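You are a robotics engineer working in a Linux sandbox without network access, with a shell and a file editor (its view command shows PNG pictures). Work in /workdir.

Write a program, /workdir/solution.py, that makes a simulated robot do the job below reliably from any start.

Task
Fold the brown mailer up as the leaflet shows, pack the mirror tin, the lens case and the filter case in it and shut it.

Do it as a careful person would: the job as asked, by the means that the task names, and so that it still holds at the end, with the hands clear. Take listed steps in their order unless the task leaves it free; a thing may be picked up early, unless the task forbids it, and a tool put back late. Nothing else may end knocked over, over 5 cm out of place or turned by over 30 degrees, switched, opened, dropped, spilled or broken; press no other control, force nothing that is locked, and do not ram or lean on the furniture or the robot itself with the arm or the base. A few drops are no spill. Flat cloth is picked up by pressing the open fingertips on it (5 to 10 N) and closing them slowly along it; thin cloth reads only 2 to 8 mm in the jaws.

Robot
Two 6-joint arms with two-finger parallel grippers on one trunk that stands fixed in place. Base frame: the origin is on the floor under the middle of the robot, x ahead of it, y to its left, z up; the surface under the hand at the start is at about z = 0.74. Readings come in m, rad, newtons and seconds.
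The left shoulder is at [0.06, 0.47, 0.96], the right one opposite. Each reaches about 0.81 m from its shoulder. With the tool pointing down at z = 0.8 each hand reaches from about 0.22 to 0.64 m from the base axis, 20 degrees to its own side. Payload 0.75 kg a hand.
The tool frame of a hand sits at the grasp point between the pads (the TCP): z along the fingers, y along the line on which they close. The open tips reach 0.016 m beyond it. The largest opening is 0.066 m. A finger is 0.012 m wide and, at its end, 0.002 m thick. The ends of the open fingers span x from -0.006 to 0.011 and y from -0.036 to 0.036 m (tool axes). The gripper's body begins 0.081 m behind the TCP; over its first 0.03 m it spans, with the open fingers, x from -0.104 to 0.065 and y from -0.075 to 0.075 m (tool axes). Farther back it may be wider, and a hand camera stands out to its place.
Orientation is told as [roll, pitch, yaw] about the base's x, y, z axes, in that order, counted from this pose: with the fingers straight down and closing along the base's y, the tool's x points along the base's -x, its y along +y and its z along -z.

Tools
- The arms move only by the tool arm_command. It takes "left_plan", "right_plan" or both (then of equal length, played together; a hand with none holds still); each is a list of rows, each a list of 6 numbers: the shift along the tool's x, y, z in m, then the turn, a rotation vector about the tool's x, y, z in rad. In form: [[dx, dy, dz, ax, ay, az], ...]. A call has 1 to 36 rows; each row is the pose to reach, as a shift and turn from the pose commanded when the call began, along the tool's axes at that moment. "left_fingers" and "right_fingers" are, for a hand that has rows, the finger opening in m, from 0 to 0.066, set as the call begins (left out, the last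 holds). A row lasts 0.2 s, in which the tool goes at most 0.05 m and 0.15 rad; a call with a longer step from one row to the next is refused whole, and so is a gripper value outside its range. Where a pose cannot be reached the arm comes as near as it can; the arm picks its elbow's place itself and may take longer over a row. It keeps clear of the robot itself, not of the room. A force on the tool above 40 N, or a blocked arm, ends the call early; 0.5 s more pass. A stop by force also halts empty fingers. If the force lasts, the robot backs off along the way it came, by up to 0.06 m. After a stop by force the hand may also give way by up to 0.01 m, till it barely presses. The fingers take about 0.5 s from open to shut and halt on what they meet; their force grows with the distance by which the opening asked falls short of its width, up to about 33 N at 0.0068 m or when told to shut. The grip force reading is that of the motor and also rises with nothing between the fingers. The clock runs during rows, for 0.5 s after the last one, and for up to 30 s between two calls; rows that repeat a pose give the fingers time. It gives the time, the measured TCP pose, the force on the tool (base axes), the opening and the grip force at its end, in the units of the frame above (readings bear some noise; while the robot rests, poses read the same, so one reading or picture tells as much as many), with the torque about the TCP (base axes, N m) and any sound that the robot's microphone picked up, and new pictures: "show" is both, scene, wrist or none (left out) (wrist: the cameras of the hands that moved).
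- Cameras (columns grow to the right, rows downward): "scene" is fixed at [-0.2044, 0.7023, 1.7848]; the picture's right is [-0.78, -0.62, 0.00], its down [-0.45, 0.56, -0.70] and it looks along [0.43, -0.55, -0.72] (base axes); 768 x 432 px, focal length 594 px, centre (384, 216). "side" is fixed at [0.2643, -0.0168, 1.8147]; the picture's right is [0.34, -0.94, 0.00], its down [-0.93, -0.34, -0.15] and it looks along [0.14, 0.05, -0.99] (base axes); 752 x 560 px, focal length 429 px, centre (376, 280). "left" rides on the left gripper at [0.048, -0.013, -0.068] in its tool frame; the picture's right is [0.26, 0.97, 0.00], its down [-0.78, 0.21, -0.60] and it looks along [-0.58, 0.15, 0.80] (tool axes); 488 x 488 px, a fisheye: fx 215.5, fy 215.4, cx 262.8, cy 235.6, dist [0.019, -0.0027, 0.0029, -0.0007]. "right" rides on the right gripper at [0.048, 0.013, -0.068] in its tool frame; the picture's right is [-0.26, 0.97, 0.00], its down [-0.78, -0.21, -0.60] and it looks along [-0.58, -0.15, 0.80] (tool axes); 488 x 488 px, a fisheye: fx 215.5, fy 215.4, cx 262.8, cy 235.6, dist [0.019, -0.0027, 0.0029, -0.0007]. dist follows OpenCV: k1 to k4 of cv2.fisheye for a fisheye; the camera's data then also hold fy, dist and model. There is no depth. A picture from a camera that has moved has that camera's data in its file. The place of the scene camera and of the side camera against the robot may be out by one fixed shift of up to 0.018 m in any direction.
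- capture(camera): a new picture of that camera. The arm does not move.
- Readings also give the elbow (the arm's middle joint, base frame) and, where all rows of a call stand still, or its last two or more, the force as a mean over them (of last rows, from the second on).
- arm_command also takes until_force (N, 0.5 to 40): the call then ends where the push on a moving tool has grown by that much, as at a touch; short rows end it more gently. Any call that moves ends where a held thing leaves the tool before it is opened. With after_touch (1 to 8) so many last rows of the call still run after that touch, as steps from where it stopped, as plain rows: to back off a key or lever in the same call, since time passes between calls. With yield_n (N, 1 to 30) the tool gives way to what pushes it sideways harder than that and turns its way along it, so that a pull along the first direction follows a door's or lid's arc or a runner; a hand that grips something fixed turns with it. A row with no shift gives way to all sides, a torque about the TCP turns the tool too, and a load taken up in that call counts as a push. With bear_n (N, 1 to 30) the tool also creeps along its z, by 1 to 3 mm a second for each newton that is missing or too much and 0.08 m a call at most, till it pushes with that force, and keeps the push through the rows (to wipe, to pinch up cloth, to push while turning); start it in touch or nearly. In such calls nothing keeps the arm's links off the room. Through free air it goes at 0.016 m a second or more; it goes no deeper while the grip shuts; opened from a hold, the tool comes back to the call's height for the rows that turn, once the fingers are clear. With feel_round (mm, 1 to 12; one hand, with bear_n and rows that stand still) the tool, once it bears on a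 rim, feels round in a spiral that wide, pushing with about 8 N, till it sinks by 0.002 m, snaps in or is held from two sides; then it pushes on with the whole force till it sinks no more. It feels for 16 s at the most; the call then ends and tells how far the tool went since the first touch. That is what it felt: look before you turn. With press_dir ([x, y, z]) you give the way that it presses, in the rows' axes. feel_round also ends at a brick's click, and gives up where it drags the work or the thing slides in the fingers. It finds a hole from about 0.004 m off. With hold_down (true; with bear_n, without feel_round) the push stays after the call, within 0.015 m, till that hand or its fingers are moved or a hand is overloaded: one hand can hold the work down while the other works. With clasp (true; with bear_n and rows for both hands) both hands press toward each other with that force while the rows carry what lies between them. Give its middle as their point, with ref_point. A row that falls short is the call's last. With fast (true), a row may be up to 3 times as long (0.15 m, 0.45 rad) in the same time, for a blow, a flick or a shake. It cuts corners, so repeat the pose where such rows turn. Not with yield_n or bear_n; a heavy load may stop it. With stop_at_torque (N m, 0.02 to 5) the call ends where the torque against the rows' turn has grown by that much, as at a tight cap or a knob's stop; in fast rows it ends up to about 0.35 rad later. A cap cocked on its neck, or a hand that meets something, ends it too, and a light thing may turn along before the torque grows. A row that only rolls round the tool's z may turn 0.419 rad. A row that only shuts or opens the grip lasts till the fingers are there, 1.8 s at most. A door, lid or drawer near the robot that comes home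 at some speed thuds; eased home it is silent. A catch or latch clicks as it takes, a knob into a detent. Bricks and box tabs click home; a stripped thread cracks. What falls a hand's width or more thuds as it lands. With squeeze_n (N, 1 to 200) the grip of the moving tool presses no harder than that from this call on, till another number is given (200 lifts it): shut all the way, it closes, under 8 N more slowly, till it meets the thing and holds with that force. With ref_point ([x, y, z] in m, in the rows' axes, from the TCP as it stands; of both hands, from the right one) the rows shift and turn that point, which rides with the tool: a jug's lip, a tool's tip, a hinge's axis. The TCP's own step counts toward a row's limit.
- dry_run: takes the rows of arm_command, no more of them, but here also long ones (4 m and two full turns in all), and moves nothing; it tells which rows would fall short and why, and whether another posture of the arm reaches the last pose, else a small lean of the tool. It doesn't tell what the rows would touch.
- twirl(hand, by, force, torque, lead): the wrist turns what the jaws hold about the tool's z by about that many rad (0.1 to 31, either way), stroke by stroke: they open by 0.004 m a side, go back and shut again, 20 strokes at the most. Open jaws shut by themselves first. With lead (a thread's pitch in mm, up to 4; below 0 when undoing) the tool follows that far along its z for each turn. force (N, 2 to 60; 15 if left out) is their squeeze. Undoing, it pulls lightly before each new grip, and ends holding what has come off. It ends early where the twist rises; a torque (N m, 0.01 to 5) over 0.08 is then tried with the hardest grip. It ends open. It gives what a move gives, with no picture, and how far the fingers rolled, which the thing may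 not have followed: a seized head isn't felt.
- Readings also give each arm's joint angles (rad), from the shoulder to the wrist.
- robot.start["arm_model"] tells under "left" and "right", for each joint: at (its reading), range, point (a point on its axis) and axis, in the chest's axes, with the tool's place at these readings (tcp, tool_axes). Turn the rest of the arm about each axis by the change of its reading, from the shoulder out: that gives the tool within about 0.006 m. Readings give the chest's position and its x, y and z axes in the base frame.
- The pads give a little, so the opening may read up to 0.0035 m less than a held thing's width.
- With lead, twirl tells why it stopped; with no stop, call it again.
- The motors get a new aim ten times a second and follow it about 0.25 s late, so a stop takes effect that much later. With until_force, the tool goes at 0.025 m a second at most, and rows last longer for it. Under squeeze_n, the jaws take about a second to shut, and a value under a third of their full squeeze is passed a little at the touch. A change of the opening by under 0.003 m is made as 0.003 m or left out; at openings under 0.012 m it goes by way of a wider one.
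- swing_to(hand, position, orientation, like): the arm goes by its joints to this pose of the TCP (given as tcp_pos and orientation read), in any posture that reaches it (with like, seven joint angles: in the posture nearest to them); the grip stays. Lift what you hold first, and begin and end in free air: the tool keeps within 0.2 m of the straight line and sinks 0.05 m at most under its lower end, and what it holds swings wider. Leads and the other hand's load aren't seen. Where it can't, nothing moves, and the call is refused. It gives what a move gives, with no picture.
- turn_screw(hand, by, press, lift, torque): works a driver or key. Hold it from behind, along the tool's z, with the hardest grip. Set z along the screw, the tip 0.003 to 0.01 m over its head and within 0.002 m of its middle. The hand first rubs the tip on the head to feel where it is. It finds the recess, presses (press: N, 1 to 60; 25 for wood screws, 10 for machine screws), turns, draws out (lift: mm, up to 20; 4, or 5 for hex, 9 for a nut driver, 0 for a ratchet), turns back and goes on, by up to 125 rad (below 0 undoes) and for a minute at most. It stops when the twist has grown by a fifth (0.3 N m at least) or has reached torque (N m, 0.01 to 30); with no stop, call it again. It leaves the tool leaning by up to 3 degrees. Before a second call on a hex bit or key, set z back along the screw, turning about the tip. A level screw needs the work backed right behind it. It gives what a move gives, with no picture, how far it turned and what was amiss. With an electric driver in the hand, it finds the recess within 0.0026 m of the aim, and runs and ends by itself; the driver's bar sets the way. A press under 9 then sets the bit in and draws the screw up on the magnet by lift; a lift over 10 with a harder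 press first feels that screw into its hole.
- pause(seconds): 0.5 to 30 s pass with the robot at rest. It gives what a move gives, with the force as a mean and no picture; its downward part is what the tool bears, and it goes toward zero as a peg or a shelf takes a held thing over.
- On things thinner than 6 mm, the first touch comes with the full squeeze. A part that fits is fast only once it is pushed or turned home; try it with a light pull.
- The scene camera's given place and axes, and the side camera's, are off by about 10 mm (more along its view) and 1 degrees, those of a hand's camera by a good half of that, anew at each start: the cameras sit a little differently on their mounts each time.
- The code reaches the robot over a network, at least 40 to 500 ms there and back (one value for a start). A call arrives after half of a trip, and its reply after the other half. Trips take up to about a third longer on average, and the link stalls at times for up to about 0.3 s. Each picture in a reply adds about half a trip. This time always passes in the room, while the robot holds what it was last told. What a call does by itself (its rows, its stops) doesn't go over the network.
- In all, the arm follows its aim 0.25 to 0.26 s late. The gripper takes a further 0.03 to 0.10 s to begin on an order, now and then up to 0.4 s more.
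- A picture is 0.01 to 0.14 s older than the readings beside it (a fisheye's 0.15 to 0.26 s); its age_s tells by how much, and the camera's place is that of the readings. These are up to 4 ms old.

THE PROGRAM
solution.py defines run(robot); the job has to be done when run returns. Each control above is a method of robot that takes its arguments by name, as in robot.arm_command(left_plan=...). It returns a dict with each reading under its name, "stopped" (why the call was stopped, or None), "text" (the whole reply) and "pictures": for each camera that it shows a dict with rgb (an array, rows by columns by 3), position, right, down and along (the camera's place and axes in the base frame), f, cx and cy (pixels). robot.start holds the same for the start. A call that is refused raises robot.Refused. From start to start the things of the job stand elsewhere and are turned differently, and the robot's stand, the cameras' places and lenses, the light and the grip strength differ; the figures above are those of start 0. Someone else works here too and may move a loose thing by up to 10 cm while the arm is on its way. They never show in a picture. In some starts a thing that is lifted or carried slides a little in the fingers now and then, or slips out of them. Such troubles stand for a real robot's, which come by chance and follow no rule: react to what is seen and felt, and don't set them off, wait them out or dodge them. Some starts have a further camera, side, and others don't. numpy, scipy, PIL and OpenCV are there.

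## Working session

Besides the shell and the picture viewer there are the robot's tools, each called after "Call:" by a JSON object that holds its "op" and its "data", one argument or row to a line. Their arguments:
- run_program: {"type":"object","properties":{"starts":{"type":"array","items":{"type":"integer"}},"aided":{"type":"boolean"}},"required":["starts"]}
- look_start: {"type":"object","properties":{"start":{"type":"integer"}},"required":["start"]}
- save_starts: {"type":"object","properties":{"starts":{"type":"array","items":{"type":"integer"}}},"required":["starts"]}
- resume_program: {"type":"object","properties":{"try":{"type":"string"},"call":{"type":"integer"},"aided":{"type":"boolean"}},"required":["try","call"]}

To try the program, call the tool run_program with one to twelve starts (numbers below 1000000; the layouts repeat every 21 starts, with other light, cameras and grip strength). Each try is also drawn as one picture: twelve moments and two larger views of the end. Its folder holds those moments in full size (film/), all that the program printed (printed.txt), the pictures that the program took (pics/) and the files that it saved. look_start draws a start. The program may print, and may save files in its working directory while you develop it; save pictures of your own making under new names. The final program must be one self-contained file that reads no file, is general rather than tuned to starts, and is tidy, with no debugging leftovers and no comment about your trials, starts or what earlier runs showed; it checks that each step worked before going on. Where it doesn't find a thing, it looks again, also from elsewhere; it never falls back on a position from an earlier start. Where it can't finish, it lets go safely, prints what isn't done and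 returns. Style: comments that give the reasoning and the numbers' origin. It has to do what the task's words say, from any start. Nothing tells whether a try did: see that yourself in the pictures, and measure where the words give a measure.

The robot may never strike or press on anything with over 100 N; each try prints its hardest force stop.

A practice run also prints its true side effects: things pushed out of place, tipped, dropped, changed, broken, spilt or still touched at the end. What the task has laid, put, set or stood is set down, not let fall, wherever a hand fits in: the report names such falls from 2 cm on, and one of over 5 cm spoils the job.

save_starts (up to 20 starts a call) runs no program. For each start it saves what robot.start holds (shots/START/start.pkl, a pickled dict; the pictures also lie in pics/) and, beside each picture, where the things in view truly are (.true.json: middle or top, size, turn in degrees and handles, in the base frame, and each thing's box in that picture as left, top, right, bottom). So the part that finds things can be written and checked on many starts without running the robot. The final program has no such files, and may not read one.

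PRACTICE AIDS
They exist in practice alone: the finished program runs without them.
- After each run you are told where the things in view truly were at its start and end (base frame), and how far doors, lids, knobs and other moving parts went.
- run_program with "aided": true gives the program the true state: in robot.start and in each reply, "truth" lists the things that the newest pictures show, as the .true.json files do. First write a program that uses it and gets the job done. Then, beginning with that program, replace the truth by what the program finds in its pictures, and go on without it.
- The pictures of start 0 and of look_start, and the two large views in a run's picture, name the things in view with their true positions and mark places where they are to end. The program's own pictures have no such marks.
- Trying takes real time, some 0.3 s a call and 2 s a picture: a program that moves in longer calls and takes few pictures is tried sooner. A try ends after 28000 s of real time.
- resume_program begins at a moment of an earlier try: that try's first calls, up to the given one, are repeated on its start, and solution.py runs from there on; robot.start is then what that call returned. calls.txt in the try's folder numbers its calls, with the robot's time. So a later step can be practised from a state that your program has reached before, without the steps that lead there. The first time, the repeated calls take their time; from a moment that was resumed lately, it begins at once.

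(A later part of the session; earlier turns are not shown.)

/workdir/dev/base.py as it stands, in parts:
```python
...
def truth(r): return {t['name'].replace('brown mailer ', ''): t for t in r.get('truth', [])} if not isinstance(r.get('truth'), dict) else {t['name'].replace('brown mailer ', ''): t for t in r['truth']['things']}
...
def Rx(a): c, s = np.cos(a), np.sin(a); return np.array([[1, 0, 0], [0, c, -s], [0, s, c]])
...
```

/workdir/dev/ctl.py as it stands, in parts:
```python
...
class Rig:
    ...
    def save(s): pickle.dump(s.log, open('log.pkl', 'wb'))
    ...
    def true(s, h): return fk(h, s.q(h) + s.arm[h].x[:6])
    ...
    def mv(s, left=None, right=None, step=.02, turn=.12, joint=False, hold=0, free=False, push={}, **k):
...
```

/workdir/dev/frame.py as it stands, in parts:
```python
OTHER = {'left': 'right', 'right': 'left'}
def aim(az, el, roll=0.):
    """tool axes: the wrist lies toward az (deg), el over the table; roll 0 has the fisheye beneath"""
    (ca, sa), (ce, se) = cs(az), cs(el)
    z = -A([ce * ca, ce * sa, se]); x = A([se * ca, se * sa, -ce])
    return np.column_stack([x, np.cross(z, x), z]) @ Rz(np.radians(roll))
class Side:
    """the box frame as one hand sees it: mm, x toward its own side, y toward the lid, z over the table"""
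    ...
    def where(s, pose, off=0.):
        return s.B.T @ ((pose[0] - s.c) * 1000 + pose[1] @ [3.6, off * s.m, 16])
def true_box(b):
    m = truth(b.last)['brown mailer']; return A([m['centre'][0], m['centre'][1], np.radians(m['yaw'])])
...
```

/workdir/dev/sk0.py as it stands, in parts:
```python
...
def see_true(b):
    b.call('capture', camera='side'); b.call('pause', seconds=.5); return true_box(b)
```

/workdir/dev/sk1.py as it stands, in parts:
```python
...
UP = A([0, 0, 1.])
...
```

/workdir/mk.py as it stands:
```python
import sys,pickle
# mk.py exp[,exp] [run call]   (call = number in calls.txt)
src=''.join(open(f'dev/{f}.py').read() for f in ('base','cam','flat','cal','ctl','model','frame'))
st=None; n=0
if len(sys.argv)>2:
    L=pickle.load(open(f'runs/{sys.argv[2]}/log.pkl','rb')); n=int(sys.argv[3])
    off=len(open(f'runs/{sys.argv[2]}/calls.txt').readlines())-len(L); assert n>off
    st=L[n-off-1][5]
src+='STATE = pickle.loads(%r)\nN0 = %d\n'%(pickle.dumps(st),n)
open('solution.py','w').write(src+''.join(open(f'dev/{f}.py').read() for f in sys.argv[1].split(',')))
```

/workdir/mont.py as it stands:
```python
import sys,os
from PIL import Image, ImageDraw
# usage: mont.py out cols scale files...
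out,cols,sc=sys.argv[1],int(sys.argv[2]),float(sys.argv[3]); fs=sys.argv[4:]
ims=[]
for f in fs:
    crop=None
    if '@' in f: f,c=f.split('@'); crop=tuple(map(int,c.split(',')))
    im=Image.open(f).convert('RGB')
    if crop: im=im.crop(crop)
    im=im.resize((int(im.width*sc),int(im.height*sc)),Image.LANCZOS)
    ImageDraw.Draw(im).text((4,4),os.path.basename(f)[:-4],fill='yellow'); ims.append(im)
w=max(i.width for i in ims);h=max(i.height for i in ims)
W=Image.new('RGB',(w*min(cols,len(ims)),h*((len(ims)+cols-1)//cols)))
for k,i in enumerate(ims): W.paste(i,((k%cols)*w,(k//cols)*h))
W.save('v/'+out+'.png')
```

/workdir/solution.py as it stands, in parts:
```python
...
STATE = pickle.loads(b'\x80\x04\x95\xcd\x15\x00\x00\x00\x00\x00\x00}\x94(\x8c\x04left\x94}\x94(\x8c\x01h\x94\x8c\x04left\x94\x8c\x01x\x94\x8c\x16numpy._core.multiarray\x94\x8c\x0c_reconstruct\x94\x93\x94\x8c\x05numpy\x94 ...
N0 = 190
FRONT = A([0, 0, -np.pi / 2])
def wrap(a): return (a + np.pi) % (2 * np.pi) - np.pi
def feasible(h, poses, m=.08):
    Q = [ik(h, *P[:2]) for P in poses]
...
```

Call:
{"op": "resume_program", "data": {
  "try": "039_start9",
  "call": 190,
  "aided": true
}}

```text
start 9: the program ran to its end; ended at 380 s after 8 calls; force stops 0; side effects: optics mailer right side is still touched; optics mailer right inner is still touched; optics mailer lid is still touched; picture: runs/041_start9/film.png
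truly, at the start (base frame, m): brown mailer middle [0.367, 0.065, 0.741], turned -97.0 degrees; mirror tin middle [0.365, 0.356, 0.748], turned 42.0 degrees; brown mailer inside top [0.371, 0.064, 0.743], turned -97.0 degrees; lens case middle [0.554, 0.258, 0.748], turned -77.0 degrees; filter case middle [0.257, -0.204, 0.748], turned 59.0 degrees; brown mailer right wall top middle [0.349, -0.089, 0.741], turned to -0.0 degrees (shut 90.0, open 0.0); brown mailer right outer wall middle [0.352, -0.057, 0.741], turned to -0.0 degrees (shut 90.0, open 0.0); brown mailer right inner wall middle [0.345, -0.12, 0.741], turned to -0.0 degrees (shut 90.0, open 0.0); brown mailer right front ear middle [0.275, -0.037, 0.741], turned to -0.0 degrees (shut 90.0, open 0.0); brown mailer right back ear middle [0.432, -0.056, 0.741], turned to 0.0 degrees (shut 90.0, open 0.0); brown mailer right lid wing middle [0.513, -0.056, 0.741], turned to 0.0 degrees (shut 90.0, open 0.0); brown mailer front wall middle [0.287, 0.074, 0.741], turned to 0.0 degrees (shut 90.0, open 0.0); brown mailer back wall middle [0.447, 0.055, 0.741], turned to -0.0 degrees (shut 90.0, open 0.0); brown mailer left inner wall middle [0.389, 0.25, 0.741], turned to -0.0 degrees (shut 90.0, open 0.0); brown mailer left wall top middle [0.385, 0.219, 0.741], turned to -0.0 degrees (shut 90.0, open 0.0); brown mailer lid middle [0.525, 0.046, 0.741], turned to -0.0 degrees (shut 90.0, open 0.0)
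truly, at the end (base frame, m): brown mailer middle [0.381, 0.011, 0.743], turned -87.0 degrees; mirror tin middle [0.365, 0.356, 0.748], turned 42.0 degrees; brown mailer inside top [0.385, 0.011, 0.745], turned -87.0 degrees; lens case middle [0.554, 0.258, 0.748], turned -77.0 degrees; filter case middle [0.362, -0.379, 0.748], turned 21.0 degrees; brown mailer right outer wall middle [0.387, -0.082, 0.773], turned to 89.9 degrees (shut 90.0, open 0.0); brown mailer right inner wall middle [0.387, -0.076, 0.776], turned to 110.3 degrees (shut 90.0, open 0.0); brown mailer right front ear middle [0.354, -0.081, 0.775], turned to 89.5 degrees (shut 90.0, open 0.0); brown mailer right wall top middle [0.388, -0.079, 0.803], turned to 69.8 degrees (shut 90.0, open 0.0); brown mailer front wall middle [0.327, 0.008, 0.774], turned to 81.3 degrees (shut 90.0, open 0.0); brown mailer back wall middle [0.438, 0.014, 0.77], turned to 81.0 degrees (shut 90.0, open 0.0); brown mailer left front ear middle [0.344, 0.097, 0.775], turned to 95.2 degrees (shut 90.0, open 0.0); brown mailer left back ear middle [0.411, 0.103, 0.773], turned to 88.4 degrees (shut 90.0, open 0.0); brown mailer lid middle [0.467, 0.015, 0.843], turned to -16.7 degrees (shut 90.0, open 0.0); brown mailer right lid wing middle [0.47, -0.088, 0.844], turned to 7.1 degrees (shut 90.0, open 0.0); brown mailer left outer wall middle [0.375, 0.133, 0.744], turned to 0.6 degrees (shut 90.0, open 0.0)
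truly, parts that move: brown mailer right wall top turns from 90 (shut) to 0 (open) degrees: -0 at the start, -0 to 70.1 on the way, 69.8 at the end; brown mailer right outer wall turns from 90 (shut) to 0 (open) degrees: -0 at the start, -0 to 90 on the way, 89.9 at the end; brown mailer right inner wall turns from 90 (shut) to 0 (open) degrees: -0 at the start, -0 to 110.9 on the way, 110.3 at the end; brown mailer right front ear turns from 90 (shut) to 0 (open) degrees: -0 at the start, -0 to 89.5 on the way, 89.5 at the end; brown mailer right back ear turns from 90 (shut) to 0 (open) degrees: 0 at the start, 0 to 89.5 on the way, 89.5 at the end; brown mailer right lid wing turns from 90 (shut) to 0 (open) degrees: 0 at the start, 0 to 7.1 on the way, 7.1 at the end; brown mailer front wall turns from 90 (shut) to 0 (open) degrees: 0 at the start, 0 to 83.8 on the way, 81.3 at the end; brown mailer back wall turns from 90 (shut) to 0 (open) degrees: -0 at the start, -0 to 91.5 on the way, 81 at the end
ease g2 r [88 -7 13] lag [-1 -1  1] F [ 5 -5  3] w14 bw=92 lbe=90 lfe=89 low=1 rbe=90 rfe=89 riw=105 row=90 rwt=70 ([0, 0, 3], -87.0, 0) 
hard g18 r [90 -5 13] lag [0 1 1] F [ 5 -3  1] w8 bw=92 lbe=90 lfe=88 low=1 rbe=90 rfe=90 riw=111 row=90 rwt=69 ([0, 1, 4], -86.0, 0) 
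down g18 r [91 -5 11] lag [ 1  1 -1] F [-7  7 24] w8 bw=92 lbe=90 lfe=88 low=1 rbe=90 rfe=90 riw=110 row=90 rwt=70 ([0, 1, 3], -86.0, 0) 
ear free g18 r [89 -6 14] lag [-1  0  2] F [ 3 -1  0] w8 fw=84 lbe=88 lfe=88 low=1 rbe=90 rfe=90 riw=110 rlw=7 row=90 rwt=70 ([-1, 1, 5], -87.0, 0) 
look g18 r [88 -7 14] lag [-2 -1  2] F [ 1 -1  3] w8 bw=81 fw=81 lbe=88 lfe=95 low=1 l=-17 rfe=90 riw=110 rlw=7 row=90 rwt=70 ([-2, 0, 5], -87.0, 2)
```

```bash
cd /workdir && ls runs/041_start9/pics; python3 mont.py a 3 1.1 $(ls runs/041_start9/pics/2*.png)
```

```text
249_left.json
249_left.png
250_right.json
250_right.png
256_left.json
256_left.png
```

View /workdir/v/a.png

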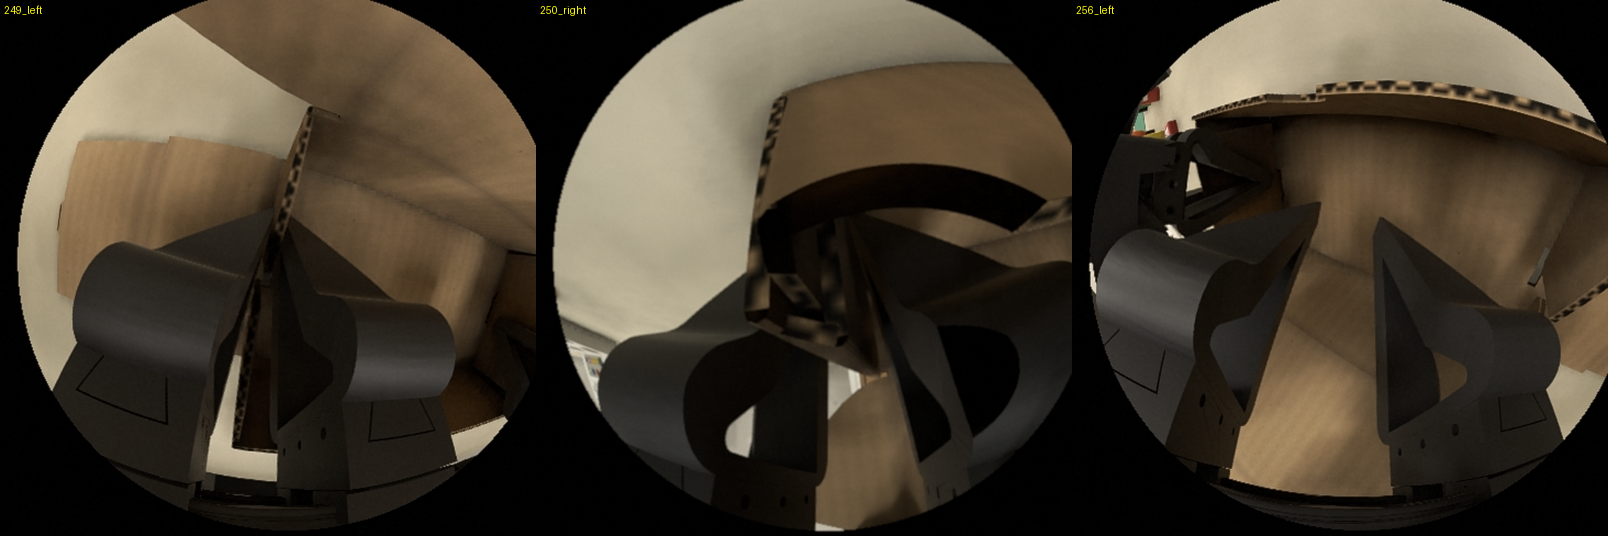

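```bash
cd /workdir && cat > dev/e.py <<'E'
def run(robot):
    b = Rig(robot, STATE); see = lambda: see_true(b)
    try:
        h = 'right'; box = true_box(b); F = Side(box, h); G = Side(box, OTHER[h]); F.c[2] -= .002 * (h == 'right'); g = G.h
        R = Rx(np.radians(20)) @ aim(0, 90, 90)
        def t(tag):
            T = truth(b.last); print(tag, 'g%.1f w%.1f' % (b.last[h + '_finger_force'], b.last[h + '_grip_width'] * 1e3), [T.get('right ' + n, {}).get('now') for n in ('outer wall', 'wall top', 'inner wall')], np.round(F.where(b.true(h))), [l for l in b.last['text'].split('\n') if 'lick' in l or 'ound' in l])
        for sq, f in ((5, 0), (7, 0), (7, 8), (10, 8)):
            b.mv(**{h: F([87, -6, 13], R), h + '_fingers': 0.018}, hold=2, squeeze_n=200); t('ease')
            b.mv(**{h: F([90, -6, 12], R, 0, -f * UP), h + '_fingers': 0.0}, hold=10, squeeze_n=sq); t('sq%d' % sq)
        for w in (15, 12, 11, 10, 9): b.mv(**{h: F([90, -6, 12], R, 0, -6 * UP), h + '_fingers': w / 1000}, hold=6, squeeze_n=200); t('w%d' % w)
        b.mv(**{h: F([88, -6, 13], R), h + '_fingers': 0.024}, hold=2); t('open')
    finally: b.save()
E
python3 mk.py sk0,sk1,e 039_start9 190
```

```text
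(no output)
```

Call:
{"op": "resume_program", "data": {
  "try": "039_start9",
  "call": 190,
  "aided": true
}}

```text
start 9: the program ran to its end; ended at 394 s after 15 calls; force stops 0; side effects: optics mailer left back ear is still touched; optics mailer right side is still touched; optics mailer right inner is still touched; optics mailer flap is still touched; picture: runs/042_start9/film.png
truly, at the start (base frame, m): brown mailer middle [0.367, 0.065, 0.741], turned -97.0 degrees; mirror tin middle [0.365, 0.356, 0.748], turned 42.0 degrees; brown mailer inside top [0.371, 0.064, 0.743], turned -97.0 degrees; lens case middle [0.554, 0.258, 0.748], turned -77.0 degrees; filter case middle [0.257, -0.204, 0.748], turned 59.0 degrees; brown mailer right wall top middle [0.349, -0.089, 0.741], turned to -0.0 degrees (shut 90.0, open 0.0); brown mailer right outer wall middle [0.352, -0.057, 0.741], turned to -0.0 degrees (shut 90.0, open 0.0); brown mailer right inner wall middle [0.345, -0.12, 0.741], turned to -0.0 degrees (shut 90.0, open 0.0); brown mailer right front ear middle [0.275, -0.037, 0.741], turned to -0.0 degrees (shut 90.0, open 0.0); brown mailer right back ear middle [0.432, -0.056, 0.741], turned to 0.0 degrees (shut 90.0, open 0.0); brown mailer right lid wing middle [0.513, -0.056, 0.741], turned to 0.0 degrees (shut 90.0, open 0.0); brown mailer front wall middle [0.287, 0.074, 0.741], turned to 0.0 degrees (shut 90.0, open 0.0); brown mailer back wall middle [0.447, 0.055, 0.741], turned to -0.0 degrees (shut 90.0, open 0.0); brown mailer left inner wall middle [0.389, 0.25, 0.741], turned to -0.0 degrees (shut 90.0, open 0.0); brown mailer left wall top middle [0.385, 0.219, 0.741], turned to -0.0 degrees (shut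 90.0, open 0.0); brown mailer lid middle [0.525, 0.046, 0.741], turned to -0.0 degrees (shut 90.0, open 0.0)
truly, at the end (base frame, m): brown mailer middle [0.385, 0.007, 0.741], turned -84.0 degrees; mirror tin middle [0.365, 0.356, 0.748], turned 42.0 degrees; brown mailer inside top [0.389, 0.007, 0.743], turned -84.0 degrees; lens case middle [0.554, 0.258, 0.748], turned -77.0 degrees; filter case middle [0.362, -0.379, 0.748], turned 21.0 degrees; brown mailer right inner wall middle [0.392, -0.073, 0.775], turned to 96.3 degrees (shut 90.0, open 0.0); brown mailer right outer wall middle [0.394, -0.087, 0.771], turned to 88.7 degrees (shut 90.0, open 0.0); brown mailer left back ear middle [0.404, 0.1, 0.768], turned to 88.3 degrees (shut 90.0, open 0.0); brown mailer right front ear middle [0.361, -0.086, 0.771], turned to 89.2 degrees (shut 90.0, open 0.0); brown mailer right wall top middle [0.393, -0.084, 0.801], turned to 67.8 degrees (shut 90.0, open 0.0); brown mailer left front ear middle [0.344, 0.094, 0.771], turned to 88.5 degrees (shut 90.0, open 0.0); brown mailer right back ear middle [0.421, -0.08, 0.768], turned to 89.4 degrees (shut 90.0, open 0.0); brown mailer left outer wall middle [0.373, 0.129, 0.742], turned to 0.8 degrees (shut 90.0, open 0.0); brown mailer left wall top middle [0.37, 0.161, 0.742], turned to 0.2 degrees (shut 90.0, open 0.0); brown mailer left lid wing middle [0.426, 0.115, 0.85], turned to 0.2 degrees (shut 90.0, open 0.0); brown mailer front wall middle [0.33, 0.002, 0.77], turned to 83.7 degrees (shut 90.0, open 0.0)
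truly, parts that move: brown mailer right wall top turns from 90 (shut) to 0 (open) degrees: -0 at the start, -0 to 70.6 on the way, 67.8 at the end; brown mailer right outer wall turns from 90 (shut) to 0 (open) degrees: -0 at the start, -0 to 90 on the way, 88.7 at the end; brown mailer right inner wall turns from 90 (shut) to 0 (open) degrees: -0 at the start, -0 to 110.9 on the way, 96.3 at the end; brown mailer right front ear turns from 90 (shut) to 0 (open) degrees: -0 at the start, -0 to 89.5 on the way, 89.2 at the end; brown mailer right back ear turns from 90 (shut) to 0 (open) degrees: 0 at the start, 0 to 89.5 on the way, 89.4 at the end; brown mailer right lid wing turns from 90 (shut) to 0 (open) degrees: 0 at the start, 0 to 0 on the way, 0 at the end; brown mailer front wall turns from 90 (shut) to 0 (open) degrees: 0 at the start, 0 to 83.8 on the way, 83.7 at the end; brown mailer back wall turns from 90 (shut) to 0 (open) degrees: -0 at the start, -0 to 91.5 on the way, 91.5 at the end
ease g1.3 w18.0 [89.3, 70.4, 99.6] [87. -7. 15.] []
sq5 g3.8 w12.6 [89.6, 70.6, 105.2] [90. -6. 12.] []
ease g0.4 w17.7 [89.6, 70.2, 105.5] [88. -8. 13.] []
sq7 g8.6 w8.7 [90.0, 69.3, 110.7] [92. -6. 12.] []
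ease g1.5 w18.3 [89.4, 69.2, 100.7] [87. -6. 14.] []
sq7 g19.1 w8.4 [90.0, 69.7, 110.4] [92. -7. 10.] []
ease g5.9 w16.5 [89.8, 68.8, 107.3] [91. -6. 12.] []
sq10 g19.4 w8.4 [90.0, 69.7, 110.4] [91. -8. 11.] []
w15 g0.5 w15.6 [89.7, 69.5, 105.6] [90. -7. 11.] []
w12 g0.8 w11.7 [89.9, 70.1, 109.0] [92. -8.  8.] []
w11 g0.6 w11.7 [89.9, 69.8, 109.3] [93. -7.  8.] []
w10 g2.1 w9.9 [89.9, 69.5, 109.7] [91. -7. 10.] []
(left the tool)
w9 g30.9 w8.1 [90.0, 69.2, 110.9] [92. -8. 10.] []
open g0.5 w24.3 [88.7, 67.8, 96.3] [86. -7. 15.] []
```

```bash
cd /workdir && ls && ls dev && wc -l dev/*.py
```

```text
calib003.pkl
chk.py
dev
geom0.py
jl.py
lg.py
mk.py
mont.py
pics
runs
shots
showtruth.py
solution.py
start0
t1.py
t10.py
t11.py
t12.py
t13.py
t14.py
t15.py
t16.py
t17.py
t18.py
t19.py
t2.py
t20.py
t21.py
t22.py
t3.py
t4.py
t5.py
t6.py
t7.py
t8.py
t9.py
v
base.py
cal.py
cam.py
ctl.py
e.py
e1.py
e10.py
e11.py
e2.py
e3.py
e4.py
e5.py
e6.py
e7.py
e8.py
e9.py
f1.py
flat.py
frame.py
model.py
sk0.py
sk1.py
   96 dev/base.py
   76 dev/cal.py
   24 dev/cam.py
  116 dev/ctl.py
   13 dev/e.py
   20 dev/e1.py
   19 dev/e10.py
    4 dev/e11.py
   19 dev/e2.py
    5 dev/e3.py
   19 dev/e4.py
   10 dev/e5.py
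   18 dev/e6.py
   12 dev/e7.py
   17 dev/e8.py
   13 dev/e9.py
    7 dev/f1.py
   51 dev/flat.py
   21 dev/frame.py
   43 dev/model.py
   49 dev/sk0.py
   73 dev/sk1.py
  725 total
```

```bash
cd /workdir && cat dev/base.py dev/ctl.py dev/frame.py
```

```text
import time, pickle, os
import numpy as np
from scipy.spatial.transform import Rotation as Rot
np.set_printoptions(precision=4, suppress=True, linewidth=200)
R0 = np.diag([-1.0, 1.0, -1.0])
def rot_of(rpy): return Rot.from_euler('xyz', rpy).as_matrix() @ R0
def rpy_of(R): return Rot.from_matrix(R @ R0).as_euler('xyz')
def rv(v): return Rot.from_rotvec(v).as_matrix()
def logR(R): return Rot.from_matrix(R).as_rotvec()
def unit(v):
    v = np.asarray(v, float); return v / np.linalg.norm(v)
def axes(z, y):
    z = unit(z); y = np.asarray(y, float); y = unit(y - z * (y @ z))
    return np.column_stack([np.cross(y, z), y, z])
class Bot:
    def __init__(s, robot, cmd=None):
        s.r = robot; s.last = robot.start; s.log = []
        s.cmd = cmd or {h: s.pose(h) for h in ('left', 'right')}
    def pose(s, h): return np.array(s.last[h + '_tcp_pos']), rot_of(s.last[h + '_orientation'])
    def call(s, name, **k):
        t = time.time(); r = getattr(s.r, name)(**k)
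        if 'left_tcp_pos' in r: s.last = r
        s.log.append((name, k, {a: b for a, b in r.items() if a != 'pictures'}, dict(s.cmd), time.time() - t))
        return r
    def save(s): pickle.dump(s.log, open('log.pkl', 'wb'))
    def go(s, left=None, right=None, step=0.03, turn=0.12, hold=0, **k):
        """left/right: lists of (p, R) waypoints of equal length"""
        W = {h: w if isinstance(w, list) else [w] for h, w in (('left', left), ('right', right)) if w is not None}
        n = len(next(iter(W.values()))); P = {h: [] for h in W}; prev = {h: s.cmd[h] for h in W}
        for i in range(n):
            m = 1
            for h in W:
                p, R = W[h][i]
                m = max(m, int(np.ceil(np.linalg.norm(p - prev[h][0]) / step - 1e-6)), int(np.ceil(np.linalg.norm(logR(prev[h][1].T @ R)) / turn - 1e-6)))
            for h in W:
                p, R = W[h][i]; p = np.asarray(p, float); w = logR(prev[h][1].T @ R)
                P[h] += [(prev[h][0] + (p - prev[h][0]) * j / m, prev[h][1] @ rv(w * j / m)) for j in range(1, m + 1)]
                prev[h] = (p, R)
        for h in W: P[h] += [P[h][-1]] * hold
        N = len(next(iter(P.values())))
        for h in W:
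            Q = [ik(h, *x) for x in P[h]]
            if any(q is None for q in Q): print('UNREACHABLE', h)
            elif min(q[4] for q in Q) < .15 or np.any(np.max(Q, 0) > QHI) or np.any(np.min(Q, 0) < QLO): print('RISKY', h, np.round(np.min(Q, 0), 2), np.round(np.max(Q, 0), 2))
        for a in range(0, N, 36):
            kk = dict(k)
            if a + 36 < N: kk.pop('show', None)
            for h in W:
                p0, Rc = s.cmd[h]
                kk[h + '_plan'] = [[float(x) for x in np.r_[Rc.T @ (p - p0), logR(Rc.T @ R)]] for p, R in P[h][a:a + 36]]
                s.cmd[h] = P[h][a:a + 36][-1]
            r = s.call('arm_command', **kk)
            odd = [x for x in r['text'].split('\n') if 'short' in x or 'reach' in x]
            if odd: print('SHORT', len(s.log), odd)
            if r['stopped']:
                print('STOPPED', r['stopped']); break
        return r
    def err(s, h):
        p, R = s.pose(h); return (p - s.cmd[h][0]) * 1000, np.degrees(logR(R @ s.cmd[h][1].T))
    def rep(s, h, tag=''):
        e, a = s.err(h)
        print(tag, h, 't=%.1f' % s.last['time_s'], 'p', np.round(s.pose(h)[0] * 1000, 1), 'err', np.round(e, 1), np.round(a, 1), 'F', s.last[h + '_wrist_force'], 'w', s.last[h + '_grip_width'])
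def truth(r): return {t['name'].replace('brown mailer ', ''): t for t in r.get('truth', [])} if not isinstance(r.get('truth'), dict) else {t['name'].replace('brown mailer ', ''): t for t in r['truth']['things']}
# ---- kinematics
SH = {'left': np.array([.06, .47, .96]), 'right': np.array([.06, -.47, .96])}
SG = {'left': -1.0, 'right': 1.0}
L1, A1, L2, L3 = 0.30585, 0.1958, 0.3, 0.2
def Rx(a): c, s = np.cos(a), np.sin(a); return np.array([[1, 0, 0], [0, c, -s], [0, s, c]])
def Ry(a): c, s = np.cos(a), np.sin(a); return np.array([[c, 0, s], [0, 1, 0], [-s, 0, c]])
def Rz(a): c, s = np.cos(a), np.sin(a); return np.array([[c, -s, 0], [s, c, 0], [0, 0, 1]])
RT = np.array([[0, 0, 1.], [0, 1, 0], [-1, 0, 0]])
def fk(h, q):
    """q: six angles"""
    g = SG[h]; R = Rz(g * q[0]); e = SH[h] + R @ Ry(q[1] + A1) @ [0, 0, L1]
    R = R @ Ry(q[1] + q[2] - np.pi / 2); w = e + R[:, 0] * L2
    R = R @ Rx(g * q[3]) @ Ry(q[4]) @ Rx(g * q[5])
    return w + R[:, 0] * L3, R @ RT
def ik(h, p, R, flip=False):
    g = SG[h]; d = p - R[:, 2] * L3 - SH[h]; r = np.hypot(d[0], d[1]); D = np.linalg.norm(d)
    if D > L1 + L2: return None
    az = np.arctan2(d[1], d[0]); a = np.arccos((L1**2 + D * D - L2**2) / (2 * L1 * D)); b = np.arccos((L2**2 + D * D - L1**2) / (2 * L2 * D))
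    el = np.arctan2(d[2], r); q1 = np.pi / 2 - el - a - A1; fp = b - el
    M = (Rz(az) @ Ry(fp)).T @ R @ RT.T
    q4 = np.arccos(np.clip(M[0, 0], -1, 1)); q3 = np.arctan2(M[1, 0], -M[2, 0]); q5 = np.arctan2(M[0, 1], M[0, 2])
    if flip: q4 = -q4; q3 -= np.pi * np.sign(q3); q5 -= np.pi * np.sign(q5)
    return np.array([g * az, q1, fp - q1 + np.pi / 2, g * q3, q4, g * q5])
QLO = np.array([-3.054, -1.815, .035, -3.054, -1.83, -3.054]); QHI = np.array([3.054, 1.2217, 3.1067, 3.054, 2.199, 3.054])
def ok(h, p, R, m=0.05):
    q = ik(h, p, R); return q is not None and np.all(q > QLO + m) and np.all(q < QHI - m)
def joints(r, h): return np.delete(np.array(r[h + '_joint angles']), 2)
def jac(h, q):
    g = SG[h]; R = Rz(g * q[0]); e = SH[h] + R @ Ry(q[1] + A1) @ [0, 0, L1]
    R2 = R @ Ry(q[1] + q[2] - np.pi / 2); w = e + R2[:, 0] * L2
    R3 = R2 @ Rx(g * q[3]); x = (R3 @ Ry(q[4]))[:, 0]
    ax = np.array([[0, 0, g], R[:, 1], R[:, 1], g * R2[:, 0], R3[:, 1], g * x])
    return np.vstack([np.cross(ax, w + x * L3 - np.array([SH[h], SH[h], e, w, w, w])).T, ax.T])
import re
HANDS = ('left', 'right')
STIFF = A([160., 250, 250, 100, 150, 100])
class Arm:
    def __init__(s, h):
        s.h = h; s.x = np.zeros(12); s.cmd = None; s.goal = None; s.side = np.zeros(6); s.bias = np.zeros(6); s.obs = []; s.push = np.zeros(3)
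    def slack(s, q):
        """(middle, half width) of the lag of each joint"""
        J = jac(s.h, q); R = fk(s.h, q)[1]
        g = J[2] + np.cross(J[3:].T, -.13 * R[:, 2])[:, 2]
        return s.bias + np.radians(A([0, 0, .33, 0, 0, 0]) - A([0, 3., 0, 6.5, 5.3, 0]) * g), np.radians([.17, .3 + 1.8 * abs(g[1]), .45, .25, .27, .25])
    add = Cal.add
class Rig:
    def __init__(s, robot, state=None):
        s.r = robot; s.last = robot.start; s.log = []; s.arm = {h: Arm(h) for h in HANDS}; s.extra = {}
        if state:
            for h in HANDS: s.arm[h].__dict__.update(state[h])
            s.extra = state['extra']
    def state(s):
        return pickle.loads(pickle.dumps(dict({h: s.arm[h].__dict__ for h in HANDS}, extra=s.extra)))
    def call(s, name, **k):
        r = getattr(s.r, name)(**k)
        if 'left_tcp_pos' in r: s.last = r
        s.log.append([name, k, {a: b for a, b in r.items() if a != 'pictures'}, {h: s.arm[h].cmd for h in HANDS}, 0, s.state()])
        return r
    def save(s): pickle.dump(s.log, open('log.pkl', 'wb'))
    def q(s, h): return joints(s.last, h)
    def pose(s, h): return np.array(s.last[h + '_tcp_pos']), rot_of(s.last[h + '_orientation'])
    def true(s, h): return fk(h, s.q(h) + s.arm[h].x[:6])
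    def err(s, h):
        p, R = s.true(h); g = s.arm[h].goal; return (p - g[0]) * 1000, np.degrees(logR(R @ g[1].T))
    def swing(s, h, p, R):
        a = s.arm[h]; a.cmd = (A(p, float), R); a.goal = fk(h, ik(h, *a.cmd) + a.x[:6])
        return s.call('swing_to', hand=h, position=[float(v) for v in p], orientation=[float(v) for v in rpy_of(R)])
    def path(s, h, w, joint, step, turn):
        a = s.arm[h]; prev = a.goal; out = []
        for p, R, *_ in w:
            p = A(p, float)
            if joint:
                q0, q1 = ik(h, *prev), ik(h, p, R); f = lambda u, q0=q0, q1=q1: fk(h, q0 + (q1 - q0) * u)
            else:
                f = lambda u, prev=prev, p=p, d=logR(prev[1].T @ R): (prev[0] + (p - prev[0]) * u, prev[1] @ rv(d * u))
            S = [f(u) for u in np.linspace(0, 1, 5)]
            n = max(sum(np.linalg.norm(b[0] - c[0]) for b, c in zip(S, S[1:])) / step, sum(np.linalg.norm(logR(b[1].T @ c[1])) for b, c in zip(S, S[1:])) / turn)
            out.append((f, max(1, int(np.ceil(n - 1e-6))))); prev = (p, R)
        return out
    def mv(s, left=None, right=None, step=.02, turn=.12, joint=False, hold=0, free=False, push={}, **k):
        W = {h: w if isinstance(w, list) else [w] for h, w in zip(HANDS, (left, right)) if w is not None}
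        legs = {h: s.path(h, W[h], joint, step, turn) for h in W}; U = {}
        counts = np.max([[n for f, n in legs[h]] for h in W], 0)
        for h in W:
            a = s.arm[h]; q = s.q(h); u = ik(h, *a.cmd); mid, half = a.slack(q); side = np.clip((u + mid - q) / half, -1, 1); U[h] = [u]
            for (f, _), n, w in zip(legs[h], counts, W[h]):
                f0 = a.push; a.push = A(w[2] if len(w) > 2 else push.get(h, (0, 0, 0)), float)
                for i in range(1, n + 1):
                    q1 = ik(h, *f(i / n))
                    if q1 is None: raise ValueError('out of reach %s %s' % (h, f(i / n)[0]))
                    q1 = q1 - a.x[:6]; side = np.clip(side + (q1 - q) / np.radians(.06), -1, 1); q = q1
                    give = jac(h, q)[:3].T @ (f0 + (a.push - f0) * i / n) / STIFF
                    mid, half = a.slack(q); U[h].append(q - mid + half * side + give)
            Q = A(U[h])
            if Q[:, 4].min() < .12 or np.any(Q.max(0) > QHI) or np.any(Q.min(0) < QLO): print('RISKY', h, np.round(Q.min(0), 2), np.round(Q.max(0), 2))
            a.goal = (A(W[h][-1][0], float), W[h][-1][1]); a.side = side
        P = {h: [] for h in W}
        for i in range(sum(counts)):
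            m = 1
            for h in W:
                (p0, Ra), (p1, Rb) = fk(h, U[h][i]), fk(h, U[h][i + 1])
                m = max(m, int(np.ceil(np.linalg.norm(p1 - p0) / .047)), int(np.ceil(np.linalg.norm(logR(Ra.T @ Rb)) / .142)))
            for h in W: P[h] += [fk(h, U[h][i] + (U[h][i + 1] - U[h][i]) * j / m) for j in range(1, m + 1)]
        for h in W: P[h] += [P[h][-1]] * hold
        r = s.play(P, k)
        if free:
            for h in W:
                a = s.arm[h]; e = s.q(h) + a.x[:6] - ik(h, *a.goal); a.bias += .35 * np.clip(e, -.01, .01) * (abs(a.side) > .99)
            s.log[-1][5] = s.state()
        return r
    def play(s, P, k):
        while True:
            kk = dict(k); n = min(36, len(next(iter(P.values()))))
            if n < len(next(iter(P.values()))): kk.pop('show', None)
            before = {h: s.arm[h].cmd for h in HANDS}
            for h in P:
                p0, Rc = before[h]; s.arm[h].cmd = P[h][n - 1]
                kk[h + '_plan'] = [[float(x) for x in np.r_[Rc.T @ (p - p0), logR(Rc.T @ R)]] for p, R in P[h][:n]]
            r = s.call('arm_command', **kk)
            odd = [x for x in r['text'].split('\n') if 'short' in x or 'reach' in x]
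            if r['stopped'] and 'held thing' in r['stopped']:
                m = re.search(r'row (\d+)', r['stopped']); n = min(int(m.group(1)), n) - 1 if m else n - 1; print('(left the tool)')
                P = {h: P[h][n:] if h in P else [before[h]] * len(next(iter(P.values()))[n:]) for h in HANDS}
                for h in HANDS:
                    s.arm[h].cmd = p0, Ra = s.pose(h); p1, Rb = P[h][0]; P[h] = [((p0 + p1) / 2, Ra @ rv(logR(Ra.T @ Rb) / 2))] + P[h]
                continue
            if odd or r['stopped']: s.save(); raise RuntimeError('%d %s %s' % (len(s.log), odd, r['stopped']))
            P = {h: P[h][n:] for h in P}
            if not len(next(iter(P.values()))): return r
    def calibrate(s, c0, yaw):
        park = {'left': (A([.3, .38, 1.0]), R0), 'right': (A([.3, -.38, 1.0]), R0)}
        for h in HANDS: s.swing(h, *park[h])
        B = Rz(yaw); c0 = A([c0[0], c0[1], .743])
        for h in ('right', 'left'):
            for az, tilt, roll, d in ((1.0, .2, -1.2, .13), (1.7, .7, -1.2, .13), (1.7, .7, 0, .13), (1.2, .25, 0, .13), (.2, .4, .8, .13)):
                az *= SG[h]; R = Rz(az) @ Ry(-tilt) @ Rz(roll * SG[h]) @ R0
                p = c0 + [.02, 0, 0] - R[:, 2] * d + R[:, 0] * .02; p[1] += -SG[h] * .04 - c0[1]
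                r = s.mv(**{h: (p, R)}, hold=1, show='wrist', joint=True, step=.04, free=True); print(np.round(s.err(h)[0], 1), np.round(np.degrees(s.q(h) + s.arm[h].x[:6] - ik(h, *s.arm[h].goal)), 1))
                c = r['pictures'][h]; p, R = campose(c)
                p1, R1, I = fit_flat(c, B.T @ (p - c0), B.T @ R)
                s.arm[h].add(h, joints(r, h), p, R, c0 + B @ p1, B @ R1); s.arm[h].goal = s.true(h)
            s.mv(**{h: park[h]}, joint=True, step=.04, free=True); print(h, np.round(np.degrees(s.arm[h].x[:6]), 1), np.round(s.arm[h].x[6:9] * 1e3, 1), np.round(np.degrees(s.arm[h].bias), 1))
def box_frame(b):
    T = truth(b.last); m = T['brown mailer']; c = A(m['centre']); yaw = np.radians(m['yaw'])
    return Frame(c, yaw)
def chisel(out, e, k=1):
    """open hand whose lower finger (side -k) points inward (against out, deg in the blank frame) at elevation e"""
    o = np.r_[cs(out), 0]; c, s = cs(e)
    return axes(-o * c - [0, 0, s], k * (-o * s + [0, 0, c]))
OTHER = {'left': 'right', 'right': 'left'}
def aim(az, el, roll=0.):
    """tool axes: the wrist lies toward az (deg), el over the table; roll 0 has the fisheye beneath"""
    (ca, sa), (ce, se) = cs(az), cs(el)
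    z = -A([ce * ca, ce * sa, se]); x = A([se * ca, se * sa, -ce])
    return np.column_stack([x, np.cross(z, x), z]) @ Rz(np.radians(roll))
class Side:
    """the box frame as one hand sees it: mm, x toward its own side, y toward the lid, z over the table"""
    def __init__(s, box, h):
        s.h = h; s.c = A([box[0], box[1], .74]); s.m = SG[h]; s.B = Rz(box[2]) @ np.diag([s.m, 1, 1])
    def __call__(s, p, R, off=0., push=(0, 0, 0)):
        """off: the fingertip meant lies so far along the tool's y"""
        return s.c + s.B @ (A(p, float) - R @ [3.6, off, 16]) / 1000, s.B @ R @ np.diag([1, s.m, 1]), s.B @ A(push, float)
    def where(s, pose, off=0.):
        return s.B.T @ ((pose[0] - s.c) * 1000 + pose[1] @ [3.6, off * s.m, 16])
def true_box(b):
    m = truth(b.last)['brown mailer']; return A([m['centre'][0], m['centre'][1], np.radians(m['yaw'])])
def tell(b, F, tag, off=0.):
    h = F.h; m = truth(b.last).get('brown mailer')
    print(tag, h[0], np.round(F.where(b.true(h), off)).astype(int), 'lag', np.round(F.B.T @ b.err(h)[0]).astype(int), 'F', np.round(F.B.T @ b.last[h + '_wrist_force']).astype(int), 'w%.0f' % (b.last[h + '_grip_width'] * 1e3), angles(b.last),
          (np.round(F.B.T @ (m['centre'] - F.c) * 1e3).astype(int).tolist(), m['yaw'], m['tilt']) if m else '', b.last.get('sound', ''))
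```

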